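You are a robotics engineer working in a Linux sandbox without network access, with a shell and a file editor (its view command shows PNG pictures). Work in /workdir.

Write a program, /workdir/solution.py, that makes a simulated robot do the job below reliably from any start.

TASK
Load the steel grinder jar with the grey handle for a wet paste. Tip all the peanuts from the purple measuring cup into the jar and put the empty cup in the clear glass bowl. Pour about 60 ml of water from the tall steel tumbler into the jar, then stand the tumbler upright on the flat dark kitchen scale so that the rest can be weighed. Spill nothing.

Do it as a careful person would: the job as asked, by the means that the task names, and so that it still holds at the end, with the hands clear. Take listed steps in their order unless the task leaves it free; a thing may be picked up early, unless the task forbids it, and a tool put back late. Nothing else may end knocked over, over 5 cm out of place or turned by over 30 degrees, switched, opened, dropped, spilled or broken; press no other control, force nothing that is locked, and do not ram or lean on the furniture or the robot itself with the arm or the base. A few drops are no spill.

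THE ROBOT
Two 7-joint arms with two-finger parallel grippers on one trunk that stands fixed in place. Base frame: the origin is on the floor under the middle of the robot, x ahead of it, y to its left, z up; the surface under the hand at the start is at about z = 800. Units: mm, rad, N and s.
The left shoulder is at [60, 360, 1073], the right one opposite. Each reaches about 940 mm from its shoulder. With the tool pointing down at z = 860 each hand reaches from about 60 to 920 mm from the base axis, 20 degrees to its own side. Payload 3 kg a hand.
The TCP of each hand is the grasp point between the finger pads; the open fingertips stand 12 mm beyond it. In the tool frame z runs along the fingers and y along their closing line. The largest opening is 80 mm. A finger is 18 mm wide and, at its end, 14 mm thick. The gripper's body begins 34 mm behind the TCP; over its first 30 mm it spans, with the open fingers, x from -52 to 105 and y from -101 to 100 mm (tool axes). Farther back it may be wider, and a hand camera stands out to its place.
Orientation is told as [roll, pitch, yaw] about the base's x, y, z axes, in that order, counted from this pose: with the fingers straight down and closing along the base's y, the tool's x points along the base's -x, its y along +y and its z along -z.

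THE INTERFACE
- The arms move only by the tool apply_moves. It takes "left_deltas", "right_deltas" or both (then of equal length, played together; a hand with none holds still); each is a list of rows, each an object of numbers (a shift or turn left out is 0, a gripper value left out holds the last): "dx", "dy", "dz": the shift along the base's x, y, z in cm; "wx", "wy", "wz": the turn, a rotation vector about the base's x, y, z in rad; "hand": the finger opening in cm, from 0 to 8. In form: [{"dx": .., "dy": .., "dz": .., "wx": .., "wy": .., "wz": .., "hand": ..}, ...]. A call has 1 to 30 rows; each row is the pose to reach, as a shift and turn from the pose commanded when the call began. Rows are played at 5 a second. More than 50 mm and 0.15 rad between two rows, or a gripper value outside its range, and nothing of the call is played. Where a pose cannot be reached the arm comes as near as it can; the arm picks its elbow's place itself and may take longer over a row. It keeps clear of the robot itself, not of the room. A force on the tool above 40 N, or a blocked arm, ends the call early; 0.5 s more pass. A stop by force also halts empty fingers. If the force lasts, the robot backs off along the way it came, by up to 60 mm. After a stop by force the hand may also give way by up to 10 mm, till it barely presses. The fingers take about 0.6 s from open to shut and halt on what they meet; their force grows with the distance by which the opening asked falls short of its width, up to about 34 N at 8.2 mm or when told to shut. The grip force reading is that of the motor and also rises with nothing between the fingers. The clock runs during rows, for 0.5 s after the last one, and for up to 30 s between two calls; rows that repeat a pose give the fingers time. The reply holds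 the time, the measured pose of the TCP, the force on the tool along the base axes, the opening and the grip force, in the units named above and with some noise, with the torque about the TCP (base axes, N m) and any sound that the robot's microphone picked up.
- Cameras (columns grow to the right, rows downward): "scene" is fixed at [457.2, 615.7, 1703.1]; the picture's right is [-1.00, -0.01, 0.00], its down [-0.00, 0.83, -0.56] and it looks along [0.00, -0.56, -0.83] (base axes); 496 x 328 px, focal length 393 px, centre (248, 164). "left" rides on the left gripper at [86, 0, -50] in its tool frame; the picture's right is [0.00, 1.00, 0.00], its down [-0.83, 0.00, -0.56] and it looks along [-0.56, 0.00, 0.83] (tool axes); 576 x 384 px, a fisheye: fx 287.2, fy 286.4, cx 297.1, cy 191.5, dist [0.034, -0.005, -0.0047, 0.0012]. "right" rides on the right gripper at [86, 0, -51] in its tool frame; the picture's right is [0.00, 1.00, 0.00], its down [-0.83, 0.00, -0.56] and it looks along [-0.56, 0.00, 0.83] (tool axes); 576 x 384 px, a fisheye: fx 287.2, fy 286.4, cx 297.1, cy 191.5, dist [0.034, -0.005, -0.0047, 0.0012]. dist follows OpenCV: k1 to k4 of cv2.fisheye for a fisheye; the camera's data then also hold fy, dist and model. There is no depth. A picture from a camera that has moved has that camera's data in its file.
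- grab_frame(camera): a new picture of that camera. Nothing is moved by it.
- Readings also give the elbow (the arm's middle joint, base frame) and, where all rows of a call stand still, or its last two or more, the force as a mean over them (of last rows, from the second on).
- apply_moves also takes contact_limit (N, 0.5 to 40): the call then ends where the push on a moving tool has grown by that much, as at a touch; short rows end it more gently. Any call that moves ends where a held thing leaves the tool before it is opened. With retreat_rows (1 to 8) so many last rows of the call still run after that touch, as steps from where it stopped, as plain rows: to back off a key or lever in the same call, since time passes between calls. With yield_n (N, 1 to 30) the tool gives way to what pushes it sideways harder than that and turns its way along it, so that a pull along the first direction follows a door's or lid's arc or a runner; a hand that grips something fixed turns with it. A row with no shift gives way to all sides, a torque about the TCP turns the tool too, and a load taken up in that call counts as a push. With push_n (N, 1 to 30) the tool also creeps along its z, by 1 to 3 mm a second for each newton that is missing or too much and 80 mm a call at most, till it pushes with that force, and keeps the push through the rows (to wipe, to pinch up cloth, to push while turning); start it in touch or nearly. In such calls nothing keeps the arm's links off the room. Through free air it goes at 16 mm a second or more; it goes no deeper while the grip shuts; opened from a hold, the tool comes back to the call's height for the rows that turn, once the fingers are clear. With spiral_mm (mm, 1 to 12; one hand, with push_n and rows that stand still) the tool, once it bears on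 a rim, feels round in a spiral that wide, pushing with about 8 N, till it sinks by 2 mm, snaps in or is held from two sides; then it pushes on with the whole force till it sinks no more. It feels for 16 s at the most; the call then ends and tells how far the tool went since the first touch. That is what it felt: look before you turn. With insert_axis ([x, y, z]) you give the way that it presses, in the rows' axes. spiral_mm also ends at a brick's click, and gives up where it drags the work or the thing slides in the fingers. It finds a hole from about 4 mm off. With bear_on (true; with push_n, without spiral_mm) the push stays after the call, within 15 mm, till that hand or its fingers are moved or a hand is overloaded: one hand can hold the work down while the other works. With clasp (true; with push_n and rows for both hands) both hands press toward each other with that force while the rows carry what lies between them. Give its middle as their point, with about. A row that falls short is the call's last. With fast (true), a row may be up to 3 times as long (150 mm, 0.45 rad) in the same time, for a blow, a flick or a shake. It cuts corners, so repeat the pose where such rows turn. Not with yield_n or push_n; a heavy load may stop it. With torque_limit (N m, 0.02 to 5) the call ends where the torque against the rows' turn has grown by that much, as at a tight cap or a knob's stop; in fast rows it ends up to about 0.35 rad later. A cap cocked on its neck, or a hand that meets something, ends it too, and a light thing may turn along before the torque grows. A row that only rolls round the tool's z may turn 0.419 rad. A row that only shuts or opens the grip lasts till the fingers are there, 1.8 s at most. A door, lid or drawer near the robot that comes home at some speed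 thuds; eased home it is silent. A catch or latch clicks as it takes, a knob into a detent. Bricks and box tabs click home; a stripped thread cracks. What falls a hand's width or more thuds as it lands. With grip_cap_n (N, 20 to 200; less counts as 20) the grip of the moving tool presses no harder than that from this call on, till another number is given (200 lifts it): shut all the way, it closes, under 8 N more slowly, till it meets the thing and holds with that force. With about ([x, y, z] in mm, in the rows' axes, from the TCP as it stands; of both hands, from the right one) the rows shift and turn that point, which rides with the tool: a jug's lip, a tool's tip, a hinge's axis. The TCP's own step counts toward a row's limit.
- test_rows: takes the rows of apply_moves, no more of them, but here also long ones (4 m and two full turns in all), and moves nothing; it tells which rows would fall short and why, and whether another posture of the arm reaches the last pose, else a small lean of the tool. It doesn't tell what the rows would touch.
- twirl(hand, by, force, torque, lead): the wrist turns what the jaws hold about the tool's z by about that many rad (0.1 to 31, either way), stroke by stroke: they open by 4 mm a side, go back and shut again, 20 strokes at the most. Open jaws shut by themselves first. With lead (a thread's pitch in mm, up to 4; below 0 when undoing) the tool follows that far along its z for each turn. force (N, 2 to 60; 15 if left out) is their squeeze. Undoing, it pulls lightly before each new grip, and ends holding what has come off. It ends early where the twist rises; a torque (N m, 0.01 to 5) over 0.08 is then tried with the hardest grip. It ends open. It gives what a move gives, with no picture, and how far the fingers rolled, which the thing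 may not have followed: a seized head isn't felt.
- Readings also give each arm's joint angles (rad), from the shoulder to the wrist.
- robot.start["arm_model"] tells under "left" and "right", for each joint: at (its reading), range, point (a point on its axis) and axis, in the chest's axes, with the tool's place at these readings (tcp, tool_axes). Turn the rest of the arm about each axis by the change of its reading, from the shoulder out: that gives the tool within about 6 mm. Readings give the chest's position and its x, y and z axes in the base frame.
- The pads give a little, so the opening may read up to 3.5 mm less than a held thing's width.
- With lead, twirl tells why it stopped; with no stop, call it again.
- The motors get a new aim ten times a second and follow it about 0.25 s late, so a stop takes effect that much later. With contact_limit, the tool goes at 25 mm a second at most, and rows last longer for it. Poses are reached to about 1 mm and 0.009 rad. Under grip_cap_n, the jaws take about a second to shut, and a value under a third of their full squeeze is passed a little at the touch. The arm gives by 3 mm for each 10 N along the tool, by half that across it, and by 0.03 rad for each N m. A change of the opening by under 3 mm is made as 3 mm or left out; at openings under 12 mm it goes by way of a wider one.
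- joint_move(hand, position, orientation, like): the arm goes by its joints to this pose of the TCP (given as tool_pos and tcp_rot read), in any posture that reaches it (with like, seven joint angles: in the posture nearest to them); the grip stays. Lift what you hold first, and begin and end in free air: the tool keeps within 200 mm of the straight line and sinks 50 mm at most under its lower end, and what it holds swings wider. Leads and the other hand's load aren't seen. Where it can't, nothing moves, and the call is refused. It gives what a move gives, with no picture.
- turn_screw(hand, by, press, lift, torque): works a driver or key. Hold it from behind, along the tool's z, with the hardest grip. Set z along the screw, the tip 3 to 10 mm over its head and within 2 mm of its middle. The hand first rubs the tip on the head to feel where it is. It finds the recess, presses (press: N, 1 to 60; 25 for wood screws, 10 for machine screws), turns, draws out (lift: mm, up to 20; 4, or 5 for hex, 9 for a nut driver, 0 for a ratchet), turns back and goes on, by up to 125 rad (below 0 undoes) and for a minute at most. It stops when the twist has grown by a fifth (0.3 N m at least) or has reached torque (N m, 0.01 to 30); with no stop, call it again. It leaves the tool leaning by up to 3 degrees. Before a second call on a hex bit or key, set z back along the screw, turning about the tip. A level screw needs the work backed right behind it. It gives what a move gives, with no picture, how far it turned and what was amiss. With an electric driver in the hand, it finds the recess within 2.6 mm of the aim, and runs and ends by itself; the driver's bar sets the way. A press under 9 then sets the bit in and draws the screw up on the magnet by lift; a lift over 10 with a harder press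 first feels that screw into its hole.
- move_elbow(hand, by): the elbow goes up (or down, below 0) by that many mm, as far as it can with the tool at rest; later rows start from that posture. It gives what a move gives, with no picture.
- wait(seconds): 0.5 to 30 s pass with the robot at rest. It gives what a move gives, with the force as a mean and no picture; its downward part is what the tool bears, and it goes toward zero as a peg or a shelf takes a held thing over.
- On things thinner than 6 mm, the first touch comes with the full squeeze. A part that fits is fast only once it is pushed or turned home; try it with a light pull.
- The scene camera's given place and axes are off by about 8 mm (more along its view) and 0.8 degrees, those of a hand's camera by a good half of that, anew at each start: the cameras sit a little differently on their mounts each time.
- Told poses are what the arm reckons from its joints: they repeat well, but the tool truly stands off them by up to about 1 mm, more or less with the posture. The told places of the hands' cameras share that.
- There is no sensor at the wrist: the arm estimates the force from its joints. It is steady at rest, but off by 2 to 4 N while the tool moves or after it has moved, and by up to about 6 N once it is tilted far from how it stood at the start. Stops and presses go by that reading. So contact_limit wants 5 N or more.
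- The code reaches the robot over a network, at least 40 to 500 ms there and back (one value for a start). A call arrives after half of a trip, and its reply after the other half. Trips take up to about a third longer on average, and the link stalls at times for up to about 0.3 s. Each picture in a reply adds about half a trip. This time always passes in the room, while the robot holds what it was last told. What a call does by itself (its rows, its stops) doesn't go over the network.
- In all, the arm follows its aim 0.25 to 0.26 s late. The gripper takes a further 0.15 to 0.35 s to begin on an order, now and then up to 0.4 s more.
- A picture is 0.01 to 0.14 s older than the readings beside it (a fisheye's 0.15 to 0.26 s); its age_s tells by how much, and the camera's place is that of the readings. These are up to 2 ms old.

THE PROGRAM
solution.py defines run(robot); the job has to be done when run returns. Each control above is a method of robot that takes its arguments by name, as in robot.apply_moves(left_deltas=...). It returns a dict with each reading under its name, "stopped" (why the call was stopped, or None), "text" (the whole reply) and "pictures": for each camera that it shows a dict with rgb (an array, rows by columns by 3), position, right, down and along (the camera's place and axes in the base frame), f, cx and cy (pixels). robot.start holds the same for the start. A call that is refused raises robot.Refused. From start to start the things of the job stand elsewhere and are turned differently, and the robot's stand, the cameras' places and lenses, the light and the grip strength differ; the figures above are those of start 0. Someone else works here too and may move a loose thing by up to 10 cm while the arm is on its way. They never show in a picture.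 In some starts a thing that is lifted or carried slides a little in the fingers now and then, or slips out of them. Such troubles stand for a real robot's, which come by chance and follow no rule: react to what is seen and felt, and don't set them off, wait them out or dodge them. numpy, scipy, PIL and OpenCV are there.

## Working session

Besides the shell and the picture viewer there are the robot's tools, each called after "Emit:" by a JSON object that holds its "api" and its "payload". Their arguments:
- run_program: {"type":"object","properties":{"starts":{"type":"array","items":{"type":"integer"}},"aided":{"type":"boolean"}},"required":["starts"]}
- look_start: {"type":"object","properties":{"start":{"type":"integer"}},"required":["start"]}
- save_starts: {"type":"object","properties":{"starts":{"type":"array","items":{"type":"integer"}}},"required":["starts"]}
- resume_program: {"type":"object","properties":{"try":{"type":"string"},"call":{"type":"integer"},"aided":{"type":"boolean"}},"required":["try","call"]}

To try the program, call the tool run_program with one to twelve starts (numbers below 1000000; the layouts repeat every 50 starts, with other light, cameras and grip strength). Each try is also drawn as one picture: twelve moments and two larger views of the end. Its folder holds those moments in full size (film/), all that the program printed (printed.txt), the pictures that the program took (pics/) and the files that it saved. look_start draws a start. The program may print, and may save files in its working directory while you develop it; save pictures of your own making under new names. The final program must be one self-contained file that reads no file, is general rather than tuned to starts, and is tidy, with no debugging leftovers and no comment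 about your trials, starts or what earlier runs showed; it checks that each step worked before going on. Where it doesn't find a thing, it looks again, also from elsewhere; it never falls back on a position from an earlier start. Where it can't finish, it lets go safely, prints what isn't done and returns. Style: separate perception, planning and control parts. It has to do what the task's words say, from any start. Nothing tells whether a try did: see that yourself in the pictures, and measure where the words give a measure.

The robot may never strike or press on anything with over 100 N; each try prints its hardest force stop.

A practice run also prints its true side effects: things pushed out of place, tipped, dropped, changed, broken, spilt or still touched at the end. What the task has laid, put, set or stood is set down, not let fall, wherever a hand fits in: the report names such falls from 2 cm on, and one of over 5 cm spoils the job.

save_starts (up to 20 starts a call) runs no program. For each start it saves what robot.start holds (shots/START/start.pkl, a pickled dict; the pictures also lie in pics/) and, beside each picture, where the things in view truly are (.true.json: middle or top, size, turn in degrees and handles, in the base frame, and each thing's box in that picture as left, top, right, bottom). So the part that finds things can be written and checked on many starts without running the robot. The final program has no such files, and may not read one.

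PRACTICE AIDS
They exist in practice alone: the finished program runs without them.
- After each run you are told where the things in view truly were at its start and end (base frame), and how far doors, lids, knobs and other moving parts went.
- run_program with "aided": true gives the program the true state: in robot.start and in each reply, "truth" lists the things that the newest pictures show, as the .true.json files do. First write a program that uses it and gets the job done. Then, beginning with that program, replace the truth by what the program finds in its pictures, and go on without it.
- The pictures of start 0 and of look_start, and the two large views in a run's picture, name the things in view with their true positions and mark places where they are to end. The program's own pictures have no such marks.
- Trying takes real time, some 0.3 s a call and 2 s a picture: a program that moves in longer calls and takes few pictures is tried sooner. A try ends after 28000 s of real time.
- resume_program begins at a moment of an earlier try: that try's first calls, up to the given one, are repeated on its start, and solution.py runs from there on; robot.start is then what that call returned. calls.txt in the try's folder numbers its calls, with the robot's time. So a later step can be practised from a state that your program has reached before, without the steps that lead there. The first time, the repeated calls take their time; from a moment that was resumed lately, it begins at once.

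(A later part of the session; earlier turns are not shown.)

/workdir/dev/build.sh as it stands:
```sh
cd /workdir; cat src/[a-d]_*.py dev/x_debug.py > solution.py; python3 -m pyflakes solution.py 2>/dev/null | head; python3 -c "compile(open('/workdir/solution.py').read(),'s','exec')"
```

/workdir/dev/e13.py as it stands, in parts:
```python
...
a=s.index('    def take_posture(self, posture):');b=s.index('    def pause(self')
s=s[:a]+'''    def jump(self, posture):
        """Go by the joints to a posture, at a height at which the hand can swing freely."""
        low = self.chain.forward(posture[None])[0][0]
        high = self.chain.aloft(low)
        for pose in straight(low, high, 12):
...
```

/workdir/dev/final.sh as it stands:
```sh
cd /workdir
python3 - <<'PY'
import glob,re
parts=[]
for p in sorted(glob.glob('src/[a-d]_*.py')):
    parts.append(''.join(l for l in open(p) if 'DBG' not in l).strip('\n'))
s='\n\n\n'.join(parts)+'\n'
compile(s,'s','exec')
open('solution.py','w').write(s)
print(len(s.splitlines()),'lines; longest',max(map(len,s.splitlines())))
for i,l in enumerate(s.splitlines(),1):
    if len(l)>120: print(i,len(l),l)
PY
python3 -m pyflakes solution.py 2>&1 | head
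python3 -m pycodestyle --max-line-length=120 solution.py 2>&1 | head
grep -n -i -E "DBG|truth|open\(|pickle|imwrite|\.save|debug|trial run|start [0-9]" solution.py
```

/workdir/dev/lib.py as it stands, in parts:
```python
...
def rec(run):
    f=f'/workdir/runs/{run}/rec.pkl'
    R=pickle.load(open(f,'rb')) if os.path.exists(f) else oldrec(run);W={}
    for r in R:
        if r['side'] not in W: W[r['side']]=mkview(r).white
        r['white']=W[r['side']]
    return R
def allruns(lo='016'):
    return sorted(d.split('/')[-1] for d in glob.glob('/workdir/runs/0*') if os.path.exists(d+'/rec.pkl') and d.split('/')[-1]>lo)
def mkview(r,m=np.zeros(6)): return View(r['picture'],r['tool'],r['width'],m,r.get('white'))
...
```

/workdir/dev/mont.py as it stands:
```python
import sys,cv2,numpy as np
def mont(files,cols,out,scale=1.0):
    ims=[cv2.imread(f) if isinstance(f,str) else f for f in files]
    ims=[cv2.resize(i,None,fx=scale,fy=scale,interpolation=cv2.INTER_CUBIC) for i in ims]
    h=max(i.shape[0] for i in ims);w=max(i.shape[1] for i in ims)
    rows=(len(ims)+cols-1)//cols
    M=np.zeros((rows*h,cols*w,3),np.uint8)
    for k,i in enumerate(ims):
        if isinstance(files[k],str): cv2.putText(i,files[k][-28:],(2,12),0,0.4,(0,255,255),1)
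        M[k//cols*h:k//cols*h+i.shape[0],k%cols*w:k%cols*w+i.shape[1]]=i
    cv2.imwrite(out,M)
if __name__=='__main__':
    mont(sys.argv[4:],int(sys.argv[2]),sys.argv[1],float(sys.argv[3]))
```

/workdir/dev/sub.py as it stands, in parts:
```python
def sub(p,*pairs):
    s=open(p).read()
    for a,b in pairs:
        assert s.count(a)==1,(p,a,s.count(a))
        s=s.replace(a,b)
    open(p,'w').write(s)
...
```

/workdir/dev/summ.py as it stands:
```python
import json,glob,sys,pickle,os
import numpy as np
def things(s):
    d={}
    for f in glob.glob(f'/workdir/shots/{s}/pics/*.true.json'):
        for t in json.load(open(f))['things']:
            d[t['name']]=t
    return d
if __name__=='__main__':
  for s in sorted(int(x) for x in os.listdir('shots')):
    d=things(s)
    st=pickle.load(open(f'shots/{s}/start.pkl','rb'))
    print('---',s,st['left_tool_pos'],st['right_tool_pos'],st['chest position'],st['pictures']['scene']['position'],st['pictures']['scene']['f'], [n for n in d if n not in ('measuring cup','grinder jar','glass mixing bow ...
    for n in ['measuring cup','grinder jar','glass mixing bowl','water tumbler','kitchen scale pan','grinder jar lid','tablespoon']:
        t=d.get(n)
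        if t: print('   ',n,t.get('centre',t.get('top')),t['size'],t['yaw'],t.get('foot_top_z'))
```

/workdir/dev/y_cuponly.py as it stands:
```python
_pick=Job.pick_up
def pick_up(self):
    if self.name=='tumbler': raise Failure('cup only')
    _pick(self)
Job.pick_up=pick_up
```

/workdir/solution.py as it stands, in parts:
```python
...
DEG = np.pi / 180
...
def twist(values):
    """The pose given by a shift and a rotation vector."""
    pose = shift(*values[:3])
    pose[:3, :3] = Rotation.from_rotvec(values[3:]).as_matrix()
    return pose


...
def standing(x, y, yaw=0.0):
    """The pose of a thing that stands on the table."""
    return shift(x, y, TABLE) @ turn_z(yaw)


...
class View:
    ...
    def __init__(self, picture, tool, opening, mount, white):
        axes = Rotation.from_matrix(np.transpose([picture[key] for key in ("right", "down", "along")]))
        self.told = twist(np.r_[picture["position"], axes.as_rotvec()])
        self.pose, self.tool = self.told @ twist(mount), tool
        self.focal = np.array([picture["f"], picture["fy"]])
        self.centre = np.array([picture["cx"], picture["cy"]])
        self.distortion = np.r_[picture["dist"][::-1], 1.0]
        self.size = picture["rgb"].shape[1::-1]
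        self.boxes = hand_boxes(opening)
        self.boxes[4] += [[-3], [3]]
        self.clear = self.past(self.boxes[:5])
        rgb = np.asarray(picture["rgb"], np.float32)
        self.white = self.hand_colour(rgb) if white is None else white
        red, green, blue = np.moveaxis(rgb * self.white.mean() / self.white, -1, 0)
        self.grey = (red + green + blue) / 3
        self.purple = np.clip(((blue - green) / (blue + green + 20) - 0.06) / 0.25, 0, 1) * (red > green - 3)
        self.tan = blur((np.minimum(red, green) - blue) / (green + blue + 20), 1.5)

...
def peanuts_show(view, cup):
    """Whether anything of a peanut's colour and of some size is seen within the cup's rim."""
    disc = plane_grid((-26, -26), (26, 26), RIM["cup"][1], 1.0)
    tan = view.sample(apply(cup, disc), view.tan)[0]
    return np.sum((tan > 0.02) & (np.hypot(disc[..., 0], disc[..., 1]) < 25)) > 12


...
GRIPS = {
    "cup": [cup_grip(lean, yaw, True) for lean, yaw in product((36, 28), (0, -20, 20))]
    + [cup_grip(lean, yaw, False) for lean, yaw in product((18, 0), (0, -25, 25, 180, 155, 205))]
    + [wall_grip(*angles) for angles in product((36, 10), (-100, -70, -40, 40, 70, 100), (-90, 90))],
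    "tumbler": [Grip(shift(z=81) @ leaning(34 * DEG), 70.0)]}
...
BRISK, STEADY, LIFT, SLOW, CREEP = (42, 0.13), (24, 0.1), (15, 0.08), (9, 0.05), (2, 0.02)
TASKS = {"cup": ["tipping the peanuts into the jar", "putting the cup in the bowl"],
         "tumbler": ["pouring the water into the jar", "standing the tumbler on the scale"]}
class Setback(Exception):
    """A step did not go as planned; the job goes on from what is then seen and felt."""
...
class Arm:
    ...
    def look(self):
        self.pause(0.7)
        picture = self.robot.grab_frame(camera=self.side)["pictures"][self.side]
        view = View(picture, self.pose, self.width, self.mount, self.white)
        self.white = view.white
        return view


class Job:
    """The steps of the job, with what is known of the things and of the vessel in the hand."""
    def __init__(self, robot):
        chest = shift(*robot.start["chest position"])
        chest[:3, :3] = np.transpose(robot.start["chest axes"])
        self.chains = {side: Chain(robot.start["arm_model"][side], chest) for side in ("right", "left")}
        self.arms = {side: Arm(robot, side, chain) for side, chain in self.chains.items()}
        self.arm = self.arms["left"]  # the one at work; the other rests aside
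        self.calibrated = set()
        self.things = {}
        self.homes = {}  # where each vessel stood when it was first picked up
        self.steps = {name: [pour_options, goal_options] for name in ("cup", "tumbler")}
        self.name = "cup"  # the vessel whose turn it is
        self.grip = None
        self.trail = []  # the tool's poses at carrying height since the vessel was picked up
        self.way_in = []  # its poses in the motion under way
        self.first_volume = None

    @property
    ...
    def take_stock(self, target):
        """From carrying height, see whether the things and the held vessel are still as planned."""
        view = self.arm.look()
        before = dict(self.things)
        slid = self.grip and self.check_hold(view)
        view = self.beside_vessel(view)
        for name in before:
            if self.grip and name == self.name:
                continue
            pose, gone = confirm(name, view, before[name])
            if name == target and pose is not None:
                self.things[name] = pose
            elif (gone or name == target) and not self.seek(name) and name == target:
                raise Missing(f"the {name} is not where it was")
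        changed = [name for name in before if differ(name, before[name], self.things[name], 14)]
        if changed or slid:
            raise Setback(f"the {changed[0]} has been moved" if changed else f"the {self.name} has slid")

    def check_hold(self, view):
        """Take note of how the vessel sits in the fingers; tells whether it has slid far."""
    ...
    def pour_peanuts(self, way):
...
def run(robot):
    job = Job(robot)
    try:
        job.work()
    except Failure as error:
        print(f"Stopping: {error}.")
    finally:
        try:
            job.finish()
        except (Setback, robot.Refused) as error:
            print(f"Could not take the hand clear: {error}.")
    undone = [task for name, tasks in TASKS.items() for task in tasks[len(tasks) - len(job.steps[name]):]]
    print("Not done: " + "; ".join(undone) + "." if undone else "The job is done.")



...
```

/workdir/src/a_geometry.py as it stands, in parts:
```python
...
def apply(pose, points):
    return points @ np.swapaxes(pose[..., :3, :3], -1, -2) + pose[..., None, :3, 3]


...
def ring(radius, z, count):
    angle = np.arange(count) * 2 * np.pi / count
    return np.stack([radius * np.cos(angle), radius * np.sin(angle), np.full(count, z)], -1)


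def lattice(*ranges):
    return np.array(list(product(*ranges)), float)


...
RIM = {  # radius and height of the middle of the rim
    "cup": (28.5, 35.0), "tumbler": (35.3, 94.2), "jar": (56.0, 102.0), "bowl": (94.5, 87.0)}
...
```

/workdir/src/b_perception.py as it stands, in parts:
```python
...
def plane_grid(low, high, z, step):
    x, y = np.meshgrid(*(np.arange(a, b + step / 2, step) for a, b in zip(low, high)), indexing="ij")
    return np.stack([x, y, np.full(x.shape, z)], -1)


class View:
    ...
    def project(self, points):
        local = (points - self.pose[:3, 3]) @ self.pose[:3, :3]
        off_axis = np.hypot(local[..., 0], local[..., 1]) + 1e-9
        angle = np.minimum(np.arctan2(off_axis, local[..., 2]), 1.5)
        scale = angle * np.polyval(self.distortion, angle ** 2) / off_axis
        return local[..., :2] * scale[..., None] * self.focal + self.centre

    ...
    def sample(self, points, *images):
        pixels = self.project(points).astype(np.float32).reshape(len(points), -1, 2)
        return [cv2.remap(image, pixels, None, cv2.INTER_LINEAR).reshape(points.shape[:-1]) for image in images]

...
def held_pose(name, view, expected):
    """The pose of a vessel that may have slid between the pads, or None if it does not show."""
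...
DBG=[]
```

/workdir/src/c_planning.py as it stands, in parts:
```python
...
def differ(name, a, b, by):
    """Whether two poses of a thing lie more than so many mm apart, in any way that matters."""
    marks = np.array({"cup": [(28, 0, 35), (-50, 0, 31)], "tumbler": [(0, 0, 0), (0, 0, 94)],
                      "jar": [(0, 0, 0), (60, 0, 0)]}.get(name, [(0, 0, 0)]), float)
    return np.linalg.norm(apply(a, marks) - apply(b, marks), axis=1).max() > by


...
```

View /workdir/runs/043_start217/probe.png

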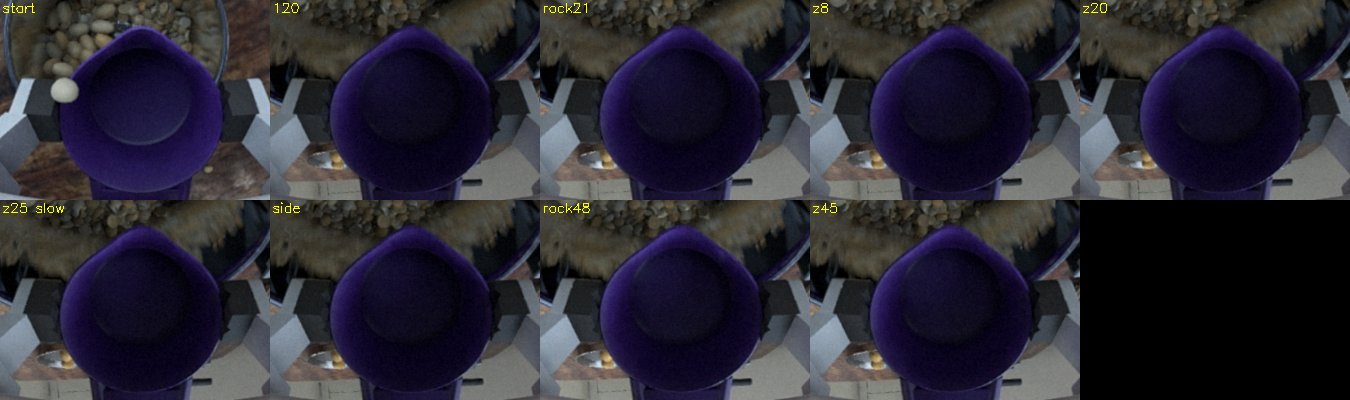

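```bash
cd /workdir && sh dev/final.sh >/dev/null 2>&1; cd dev; grep -n -A8 "def peanuts_show" ../src/b_perception.py; cat > t62.py <<'E'
from lib import *
out=[]
for d in allruns('020'):
    R=rec(d)
    for i,r in enumerate(R):
        if r['tag']=='pour_peanuts' and r['width']>45:
            v=mkview(r,r['mount']);exp=r['tool']@np.linalg.inv(r['grip']);p=held_pose('cup',v,exp)
            out.append((d,i,r,p))
pickle.dump(out,open('/tmp/pp.pkl','wb'));print(len(out),sum(o[3] is None for o in out))
E
python3 t62.py; cat > t63.py <<'E'
from lib import *
out=pickle.load(open('/tmp/pp.pkl','rb'));rows=[]
for d,i,r,p in out:
    v=mkview(r,r['mount'])
    disc = plane_grid((-28, -28), (28, 28), RIM["cup"][1], 1.0);rad=np.hypot(disc[...,0],disc[...,1])
    tan=v.sample(apply(p,disc),v.tan)[0]
    g=r['width']/2
    tips=lattice((9,),np.r_[np.arange(g,g+9),-np.arange(g,g+9)],range(-10,10))
    tt=v.sample(apply(v.tool,tips),v.tan)[0]
    rows.append((d,i,r,p,v,np.sum((tan>.02)&(rad<25)),np.sum((tan>.02)&(rad<27)),[int(np.sum(tt>t)) for t in(.02,.04,.06,.08)],tips,np.median(tt)))
E=[x for x in rows if x[5]<=12]
print(len(rows),len(E))
E.sort(key=lambda x:-(x[7][1]+x[6]))
ims=[]
for x in E[:16]:
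    print(x[0],x[1],x[5:8],round(float(x[9]),3))
    im=(255*(np.asarray(x[2]['picture']['rgb'])[...,::-1]/255.)**.75).astype(np.uint8).copy();v=x[4]
    t=cv2.applyColorMap(np.clip(v.tan*1500+100,0,255).astype(np.uint8),cv2.COLORMAP_JET)
    for half in np.split(x[8],2): cv2.polylines(t,[cv2.convexHull(v.project(apply(v.tool,half)).astype(np.int32))],True,(0,0,0))
    cv2.polylines(t,[v.project(apply(x[3],ring(27,35,40))).astype(np.int32)],True,(255,255,255))
    ims.append(np.vstack([im[230:340,190:400],t[230:340,190:400]]))
cv2.imwrite('/tmp/m1.png',np.vstack([np.hstack(ims[i:i+8]) for i in (0,8)]))
E
python3 t63.py
```

```text
397:def peanuts_show(view, cup):
398-    """Whether anything of a peanut's colour and of some size is seen within the cup's rim."""
399-    disc = plane_grid((-26, -26), (26, 26), RIM["cup"][1], 1.0)
400-    tan = view.sample(apply(cup, disc), view.tan)[0]
401-    DBG.append(np.sum((tan > 0.02) & (np.hypot(disc[..., 0], disc[..., 1]) < 25)))
402-    return np.sum((tan > 0.02) & (np.hypot(disc[..., 0], disc[..., 1]) < 25)) > 12
403-
404-
405-def cup_shows_in(view, bowl):
121 0
121 88
028_start217 13 (np.int64(3), np.int64(18), [36, 23, 11, 0]) -0.02
027_start201 13 (np.int64(0), np.int64(0), [49, 39, 18, 0]) -0.01
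027_start205 10 (np.int64(0), np.int64(0), [34, 32, 24, 13]) -0.032
041_start210 17 (np.int64(6), np.int64(25), [13, 7, 1, 0]) -0.008
027_start209 10 (np.int64(0), np.int64(0), [37, 30, 21, 7]) -0.039
026_start53 24 (np.int64(0), np.int64(0), [30, 28, 16, 11]) -0.034
025_start51 13 (np.int64(0), np.int64(0), [29, 21, 11, 5]) 0.001
028_start214 10 (np.int64(0), np.int64(0), [25, 20, 15, 10]) -0.042
020_start7 13 (np.int64(0), np.int64(0), [29, 19, 12, 4]) -0.015
021_start57 10 (np.int64(0), np.int64(0), [20, 18, 9, 7]) -0.022
030_start203 10 (np.int64(0), np.int64(0), [18, 17, 6, 0]) -0.045
025_start1 10 (np.int64(0), np.int64(0), [22, 16, 8, 4]) -0.005
027_start203 10 (np.int64(0), np.int64(0), [18, 16, 4, 0]) -0.052
026_start105 18 (np.int64(0), np.int64(0), [21, 15, 10, 1]) -0.039
028_start203 16 (np.int64(0), np.int64(0), [16, 15, 2, 0]) -0.046
028_start211 14 (np.int64(0), np.int64(0), [18, 15, 7, 0]) -0.018
```

View /tmp/m1.png

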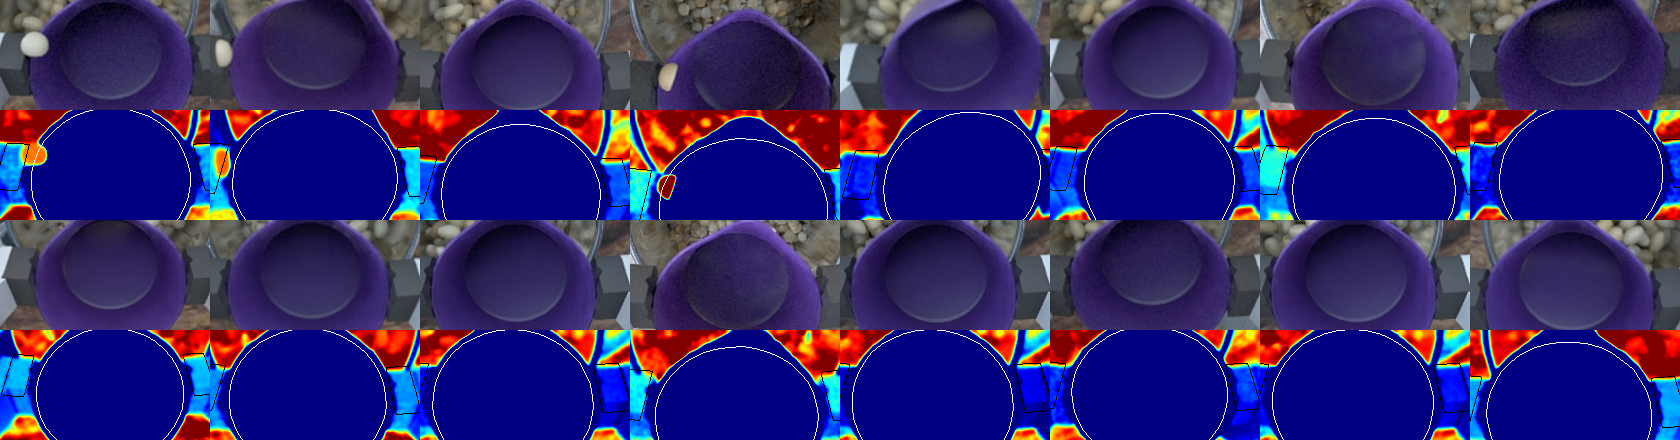

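```bash
cd /workdir/dev; cat > t63.py <<'E'
from lib import *
out=pickle.load(open('/tmp/pp.pkl','rb'));rows=[]
for d,i,r,p in out:
    v=mkview(r,r['mount'])
    exp=r['tool']@np.linalg.inv(r['grip']);used=p if differ('cup',exp,p,4) else exp
    disc = plane_grid((-29, -29), (29, 29), RIM["cup"][1], 1.0);rad=np.hypot(disc[...,0],disc[...,1])
    tan=v.sample(apply(p,disc),v.tan)[0];tu=v.sample(apply(used,disc),v.tan)[0]
    g=r['width']/2;c=[]
    for top in (4,6,8):
        tips=lattice((9,),np.r_[np.arange(g-3,g+7),-np.arange(g-3,g+7)],range(-9,top))
        tt,gg=v.sample(apply(v.tool,tips),v.tan,v.grey)
        c+=[int(np.sum(tt>.02)),int(np.sum((tt>.02)&(gg>1.6*np.median(gg)))),int(np.sum((tt>0)&(gg>2*np.median(gg))))]
    rows.append((d,i,[int(np.sum((tan>.02)&(rad<k))) for k in (25,27,28,29)]+[int(np.sum((tu>.02)&(rad<27)))],c))
E=[x for x in rows if x[2][0]<=12]
pos=[x for x in E if x[0] in('028_start217','027_start201','041_start210')];neg=[x for x in E if x not in pos]
for x in pos: print(x)
A=np.sort([x[2]+x[3] for x in neg],0);print(A[-4:])
print(sorted(x[2][0] for x in rows if x not in E))
E
python3 t63.py
```

```text
('027_start201', 13, [0, 0, 0, 2, 0], [34, 30, 30, 44, 39, 40, 52, 44, 44])
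('028_start217', 13, [3, 18, 25, 32, 21], [14, 14, 14, 26, 26, 26, 38, 38, 38])
('041_start210', 17, [6, 25, 31, 36, 28], [0, 0, 0, 0, 0, 0, 0, 0, 0])
[[ 0  0  0  3  0  0  0  0  0  0  0  3  0  0]
 [ 0  0  0  4  0  0  0  0  0  0  0 10  0  1]
 [ 0  0  0  5  7  0  0  0  0  0  0 15  1  1]
 [ 0  0  0  6 30  5  0  1 10  0  1 21  2  1]]
[22, 41, 53, 68, 81, 87, 115, 115, 120, 180, 190, 206, 212, 221, 249, 249, 286, 291, 314, 328, 351, 377, 386, 386, 387, 409, 421, 442, 617, 625, 636, 784, 959]
```

```bash
cd /workdir/dev; cat sub.py; python3 - <<'E'
from sub import *
sub(B,('''    """Whether anything of a peanut's colour and of some size is seen within the cup's rim."""
    disc = plane_grid((-26, -26), (26, 26), RIM["cup"][1], 1.0)
    tan = view.sample(apply(cup, disc), view.tan)[0]
    DBG.append(np.sum((tan > 0.02) & (np.hypot(disc[..., 0], disc[..., 1]) < 25)))
    return np.sum((tan > 0.02) & (np.hypot(disc[..., 0], disc[..., 1]) < 25)) > 12
''','''    """Whether anything of a peanut's colour is seen in the held cup or on the dark fingertips."""
    pose = held_pose("cup", view, cup)
    disc = lattice(range(-27, 28), range(-27, 28), (RIM["cup"][1],))
    disc = disc[np.hypot(disc[:, 0], disc[:, 1]) < 27]
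    in_cup = view.sample(apply(cup if pose is None else pose, disc), view.tan)[0] > 0.02
    across = view.opening / 2 + np.arange(-3, 7)
    tips = lattice((9,), np.r_[across, -across], range(-9, 7))
    tan, grey = view.sample(apply(view.tool, tips), view.tan, view.grey)
    on_tips = (tan > 0.01) & (grey > 2 * np.median(grey))
    DBG.append((in_cup.sum(), on_tips.sum()))
    return in_cup.sum() + on_tips.sum() > 9
'''),
('''        self.pose, self.tool = self.told @ twist(mount), tool
''','''        self.pose, self.tool, self.opening = self.told @ twist(mount), tool, opening
'''))
sub(D,('''        self.check_hold(view)
        if peanuts_show(view, self.vessel):
            raise Setback("there are still peanuts in the cup")
''','''        self.check_hold(view)
        self.tips += 1
        self.peanuts_left = peanuts_show(view, self.vessel)
        if self.peanuts_left and self.tips < MOST_TIPS:
            raise Setback("not all of the peanuts have come out")
'''),
('''        self.first_volume = None
''','''        self.tips, self.peanuts_left = 0, False
        self.first_volume = None
'''),
('''TASKS = {"cup"''','''MOST_TIPS = 8
TASKS = {"cup"'''),
('''    print("Not done: "''','''    if job.peanuts_left and TASKS["cup"][0] not in undone:
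        undone.insert(0, "tipping out the last peanuts, which stick")
    print("Not done: "'''))
E
cat > t64.py <<'E'
from lib import *
out=pickle.load(open('/tmp/pp.pkl','rb'));c=[]
for d,i,r,p in out:
    v=mkview(r,r['mount']);exp=r['tool']@np.linalg.inv(r['grip']);DBG.clear()
    s=peanuts_show(v,p if differ('cup',exp,p,4) else exp);c.append(int(sum(DBG[-1])))
print(sorted(c))
E
python3 t64.py; cd ..; sh dev/build.sh; cat dev/y_cuponly.py >> solution.py
```

```text
def sub(p,*pairs):
    s=open(p).read()
    for a,b in pairs:
        assert s.count(a)==1,(p,a,s.count(a))
        s=s.replace(a,b)
    open(p,'w').write(s)
A,B,C,D=['/workdir/src/'+n+'.py' for n in('a_geometry','b_perception','c_planning','d_control')]
[0, 0, 0, 0, 0, 0, 0, 0, 0, 0, 0, 0, 0, 0, 0, 0, 0, 0, 0, 0, 0, 0, 0, 0, 0, 0, 0, 0, 0, 0, 0, 0, 0, 0, 0, 0, 0, 0, 0, 0, 0, 0, 0, 0, 0, 0, 0, 0, 0, 0, 0, 0, 0, 0, 0, 0, 0, 0, 0, 0, 0, 0, 0, 0, 0, 0, 0, 0, 0, 0, 0, 0, 0, 0, 0, 0, 0, 0, 0, 0, 0, 0, 0, 0, 0, 25, 39, 44, 50, 67, 69, 86, 106, 107, 134, 141, 144, 197, 216, 220, 248, 252, 255, 286, 291, 296, 334, 375, 406, 418, 431, 431, 433, 451, 470, 471, 644, 669, 673, 831, 1004]
```

```bash
cd /workdir && cat > dev/y_free2.py <<'E'



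def run(robot):
    job=Job(robot);a=job.arm=job.arms['right']
    a.mount=np.array([0.85038,4.4685,2.30118,-0.0093639,0.0033178,-0.01225157])
    job.grip=GRIPS['cup'][5];job.things={'jar':standing(732.3,111.0)};way=np.r_[255*DEG,20*DEG,-100*DEG,[8]*13]
    ims=[];look=a.look
    def snap(t):
        im=np.ascontiguousarray(np.asarray(robot.grab_frame(camera='right')['pictures']['right']['rgb'])[84:384,110:480,::-1])
        cv2.putText(im,t,(2,12),0,.45,(0,255,255),1);ims.append(im)
        L=ims+[im*0]*(-len(ims)%4);cv2.imwrite('probe.png',np.vstack([np.hstack(L[i:i+4]) for i in range(0,len(L),4)]))
    job.check_hold(a.look());snap('start')
    for k in range(7):
        try: job.pour_peanuts(way);snap('clean');break
        except Setback as e: print(e);snap('left')
    raise SystemExit(1)
E
sh dev/final.sh 2>/dev/null; cat dev/y_free2.py >> solution.py
```

```text
1610 lines; longest 120
python3.13: No module named pyflakes
python3.13: No module named pycodestyle
```

Emit:
{"api": "resume_program", "payload": {"try": "027_start201", "call": 78}}

```text
start 201: the program crashed; ended at 284 s after 15 calls; force stops 0; side effects: measuring cup is still touched; picture: runs/044_start201/film.png
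truly, at the start (base frame, mm): measuring cup middle [384.0, 9.0, 817.0], turned -100.0 degrees; grinder jar middle [716.0, 128.0, 856.0], turned -48.0 degrees; glass mixing bowl middle [378.0, -222.0, 844.0], turned 4.0 degrees; water tumbler middle [545.0, 99.0, 848.0], turned 101.0 degrees; kitchen scale pan top [428.0, 350.0, 818.0], turned -90.0 degrees; lid latch middle [667.0, 182.0, 904.0], slid to 0.0 (shut 0.0, open 9.0); kitchen scale middle [410.0, 350.0, 809.0], turned -90.0 degrees; grinder jar lid middle [645.0, 385.0, 823.0], turned -90.0 degrees; kitchen scale tare button middle [324.0, 295.0, 819.0], slid to -0.0 (shut 0.0, open 2.0)
truly, at the end (base frame, mm): measuring cup middle [669.0, 112.0, 943.0], turned -176.0 degrees; grinder jar middle [716.0, 128.0, 856.0], turned -48.0 degrees; glass mixing bowl middle [378.0, -222.0, 844.0], turned 4.0 degrees; water tumbler middle [545.0, 99.0, 848.0], turned 101.0 degrees; kitchen scale pan top [428.0, 350.0, 818.0], turned -90.0 degrees; lid latch middle [667.0, 182.0, 904.0], slid to 0.0 (shut 0.0, open 9.0); jar spindle middle [731.0, 111.0, 831.0], turned to -0.0 degrees (shut 0.0, open 360.0); coconut slice middle [674.0, -78.0, 806.0], turned -101.0 degrees; coconut slice middle [690.0, -90.0, 808.0], turned -101.0 degrees; coconut slice middle [679.0, -89.0, 811.0], turned -102.0 degrees; salt bowl middle [928.0, 45.0, 811.0], turned -90.0 degrees; chilli powder bowl middle [945.0, 140.0, 811.0], turned -90.0 degrees; cumin bowl middle [925.0, 235.0, 811.0], turned -90.0 degrees; tablespoon middle [671.0, -145.0, 809.0], turned -101.0 degrees; grinder jar lid middle [645.0, 385.0, 823.0], turned -90.0 degrees; chana dal bowl middle [950.0, -50.0, 813.0], turned -90.0 degrees
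truly, parts that move: lid latch slides from 0 (shut) to 9 (open) mm: 0 at the start, 0 to 0 on the way, 0 at the end; kitchen scale tare button slides from 0 (shut) to 2 (open) mm: -0 at the start, -0 to -0 on the way, -0 at the end; jar spindle turns from 0 (shut) to 360 (open) degrees: -0 at the start, -0 to -0 on the way, -0 at the end; pulse button slides from 0 (shut) to 4 (open) mm: -0 at the start, -0 to -0 on the way, -0 at the end; drive coupler turns from 0 (shut) to 360 (open) degrees: -0 at the start, -0 to -0 on the way, -0 at the end; speed dial turns from 0 (shut) to 135 (open) degrees: 0 at the start, 0 to 0 on the way, 0 at the end
```

View /workdir/runs/044_start201/probe.png

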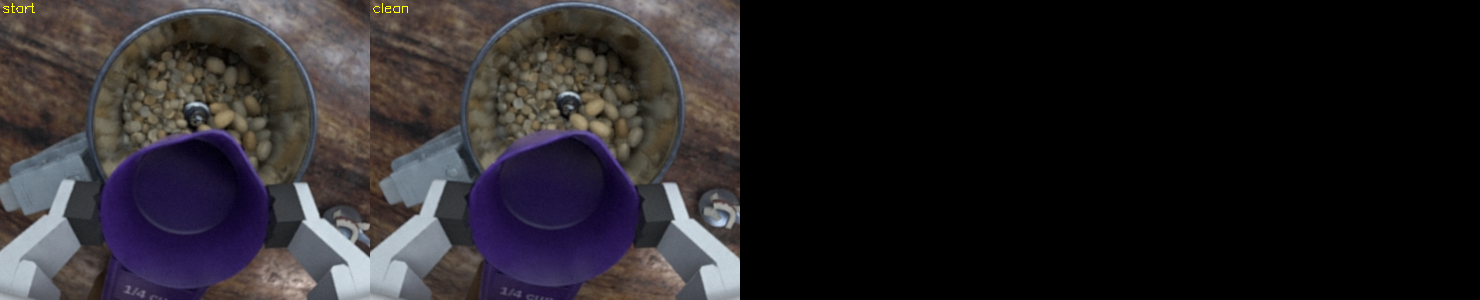

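Emit:
{"api": "resume_program", "payload": {"try": "027_start201", "call": 78, "aided": true}}

```text
start 201: the program crashed; ended at 284 s after 15 calls; force stops 0; side effects: measuring cup is still touched; picture: runs/045_start201/film.png
truly, at the start (base frame, mm): measuring cup middle [384.0, 9.0, 817.0], turned -100.0 degrees; grinder jar middle [716.0, 128.0, 856.0], turned -48.0 degrees; glass mixing bowl middle [378.0, -222.0, 844.0], turned 4.0 degrees; water tumbler middle [545.0, 99.0, 848.0], turned 101.0 degrees; kitchen scale pan top [428.0, 350.0, 818.0], turned -90.0 degrees; lid latch middle [667.0, 182.0, 904.0], slid to 0.0 (shut 0.0, open 9.0); kitchen scale middle [410.0, 350.0, 809.0], turned -90.0 degrees; grinder jar lid middle [645.0, 385.0, 823.0], turned -90.0 degrees; kitchen scale tare button middle [324.0, 295.0, 819.0], slid to -0.0 (shut 0.0, open 2.0)
truly, at the end (base frame, mm): measuring cup middle [669.0, 113.0, 942.0], turned -175.0 degrees; grinder jar middle [716.0, 128.0, 856.0], turned -48.0 degrees; glass mixing bowl middle [378.0, -222.0, 844.0], turned 4.0 degrees; water tumbler middle [545.0, 99.0, 848.0], turned 101.0 degrees; kitchen scale pan top [428.0, 350.0, 818.0], turned -90.0 degrees; lid latch middle [667.0, 182.0, 904.0], slid to 0.0 (shut 0.0, open 9.0); jar spindle middle [731.0, 111.0, 831.0], turned to -0.0 degrees (shut 0.0, open 360.0); coconut slice middle [674.0, -78.0, 806.0], turned -101.0 degrees; coconut slice middle [690.0, -90.0, 808.0], turned -101.0 degrees; coconut slice middle [679.0, -89.0, 811.0], turned -102.0 degrees; salt bowl middle [928.0, 45.0, 811.0], turned -90.0 degrees; chilli powder bowl middle [945.0, 140.0, 811.0], turned -90.0 degrees; cumin bowl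 middle [925.0, 235.0, 811.0], turned -90.0 degrees; tablespoon middle [671.0, -145.0, 809.0], turned -101.0 degrees; grinder jar lid middle [645.0, 385.0, 823.0], turned -90.0 degrees; chana dal bowl middle [950.0, -50.0, 813.0], turned -90.0 degrees
truly, parts that move: lid latch slides from 0 (shut) to 9 (open) mm: 0 at the start, 0 to 0 on the way, 0 at the end; kitchen scale tare button slides from 0 (shut) to 2 (open) mm: -0 at the start, -0 to -0 on the way, -0 at the end; jar spindle turns from 0 (shut) to 360 (open) degrees: -0 at the start, -0 to -0 on the way, -0 at the end
```

View /workdir/runs/045_start201/probe.png

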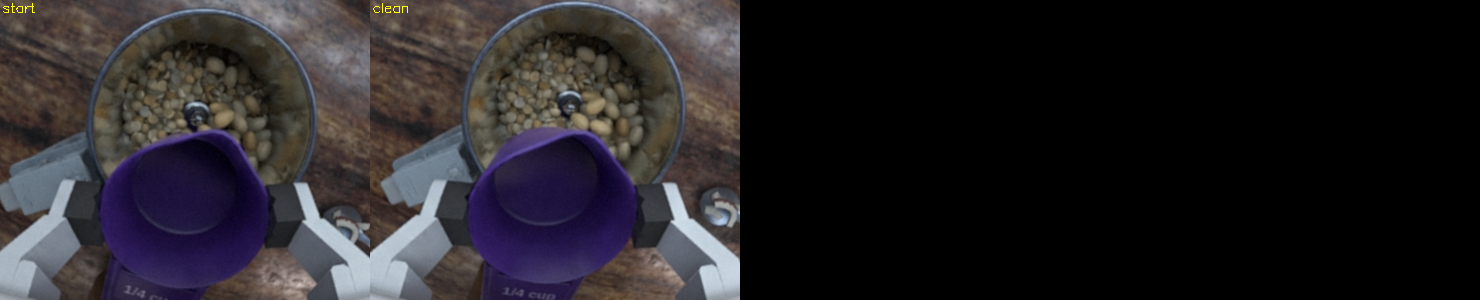

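```bash
cd /workdir && sh dev/final.sh 2>/dev/null; cp solution.py dev/solution_clean_v3.py; mkdir -p dev/src_v3; cp src/*.py dev/src_v3/; diff solution.py dev/solution_clean_v2.py; grep -n "DBG\|truth\|open(" solution.py; tail -22 solution.py
```

```text
1610 lines; longest 120
python3.13: No module named pyflakes
python3.13: No module named pycodestyle
211c211
<         self.pose, self.tool, self.opening = self.told @ twist(mount), tool, opening
---
>         self.pose, self.tool = self.told @ twist(mount), tool
577,586c577,580
<     """Whether anything of a peanut's colour is seen in the held cup or on the dark fingertips."""
<     pose = held_pose("cup", view, cup)
<     disc = lattice(range(-27, 28), range(-27, 28), (RIM["cup"][1],))
<     disc = disc[np.hypot(disc[:, 0], disc[:, 1]) < 27]
<     in_cup = view.sample(apply(cup if pose is None else pose, disc), view.tan)[0] > 0.02
<     across = view.opening / 2 + np.arange(-3, 7)
<     tips = lattice((9,), np.r_[across, -across], range(-9, 7))
<     tan, grey = view.sample(apply(view.tool, tips), view.tan, view.grey)
<     on_tips = (tan > 0.01) & (grey > 2 * np.median(grey))
<     return in_cup.sum() + on_tips.sum() > 9
---
>     """Whether anything of a peanut's colour and of some size is seen within the cup's rim."""
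>     disc = plane_grid((-26, -26), (26, 26), RIM["cup"][1], 1.0)
>     tan = view.sample(apply(cup, disc), view.tan)[0]
>     return np.sum((tan > 0.02) & (np.hypot(disc[..., 0], disc[..., 1]) < 25)) > 12
1146d1139
< MOST_TIPS = 8
1269d1261
<         self.tips, self.peanuts_left = 0, False
1485,1488c1477,1478
<         self.tips += 1
<         self.peanuts_left = peanuts_show(view, self.vessel)
<         if self.peanuts_left and self.tips < MOST_TIPS:
<             raise Setback("not all of the peanuts have come out")
---
>         if peanuts_show(view, self.vessel):
>             raise Setback("there are still peanuts in the cup")
1608,1609d1597
<     if job.peanuts_left and TASKS["cup"][0] not in undone:
<         undone.insert(0, "tipping out the last peanuts, which stick")
            transit, path = self.way_home()
            self.carry([*transit, shift(z=25) @ path[-1]], LIFT)
            self.arm.feel(shift(z=-10) @ path[-1] @ self.grip.pose, CREEP, 6)
            self.let_go()
        self.arm.take_posture(self.arm.chain.rest)


def run(robot):
    job = Job(robot)
    try:
        job.work()
    except Failure as error:
        print(f"Stopping: {error}.")
    finally:
        try:
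            job.finish()
        except (Setback, robot.Refused) as error:
            print(f"Could not take the hand clear: {error}.")
    undone = [task for name, tasks in TASKS.items() for task in tasks[len(tasks) - len(job.steps[name]):]]
    if job.peanuts_left and TASKS["cup"][0] not in undone:
        undone.insert(0, "tipping out the last peanuts, which stick")
    print("Not done: " + "; ".join(undone) + "." if undone else "The job is done.")
```

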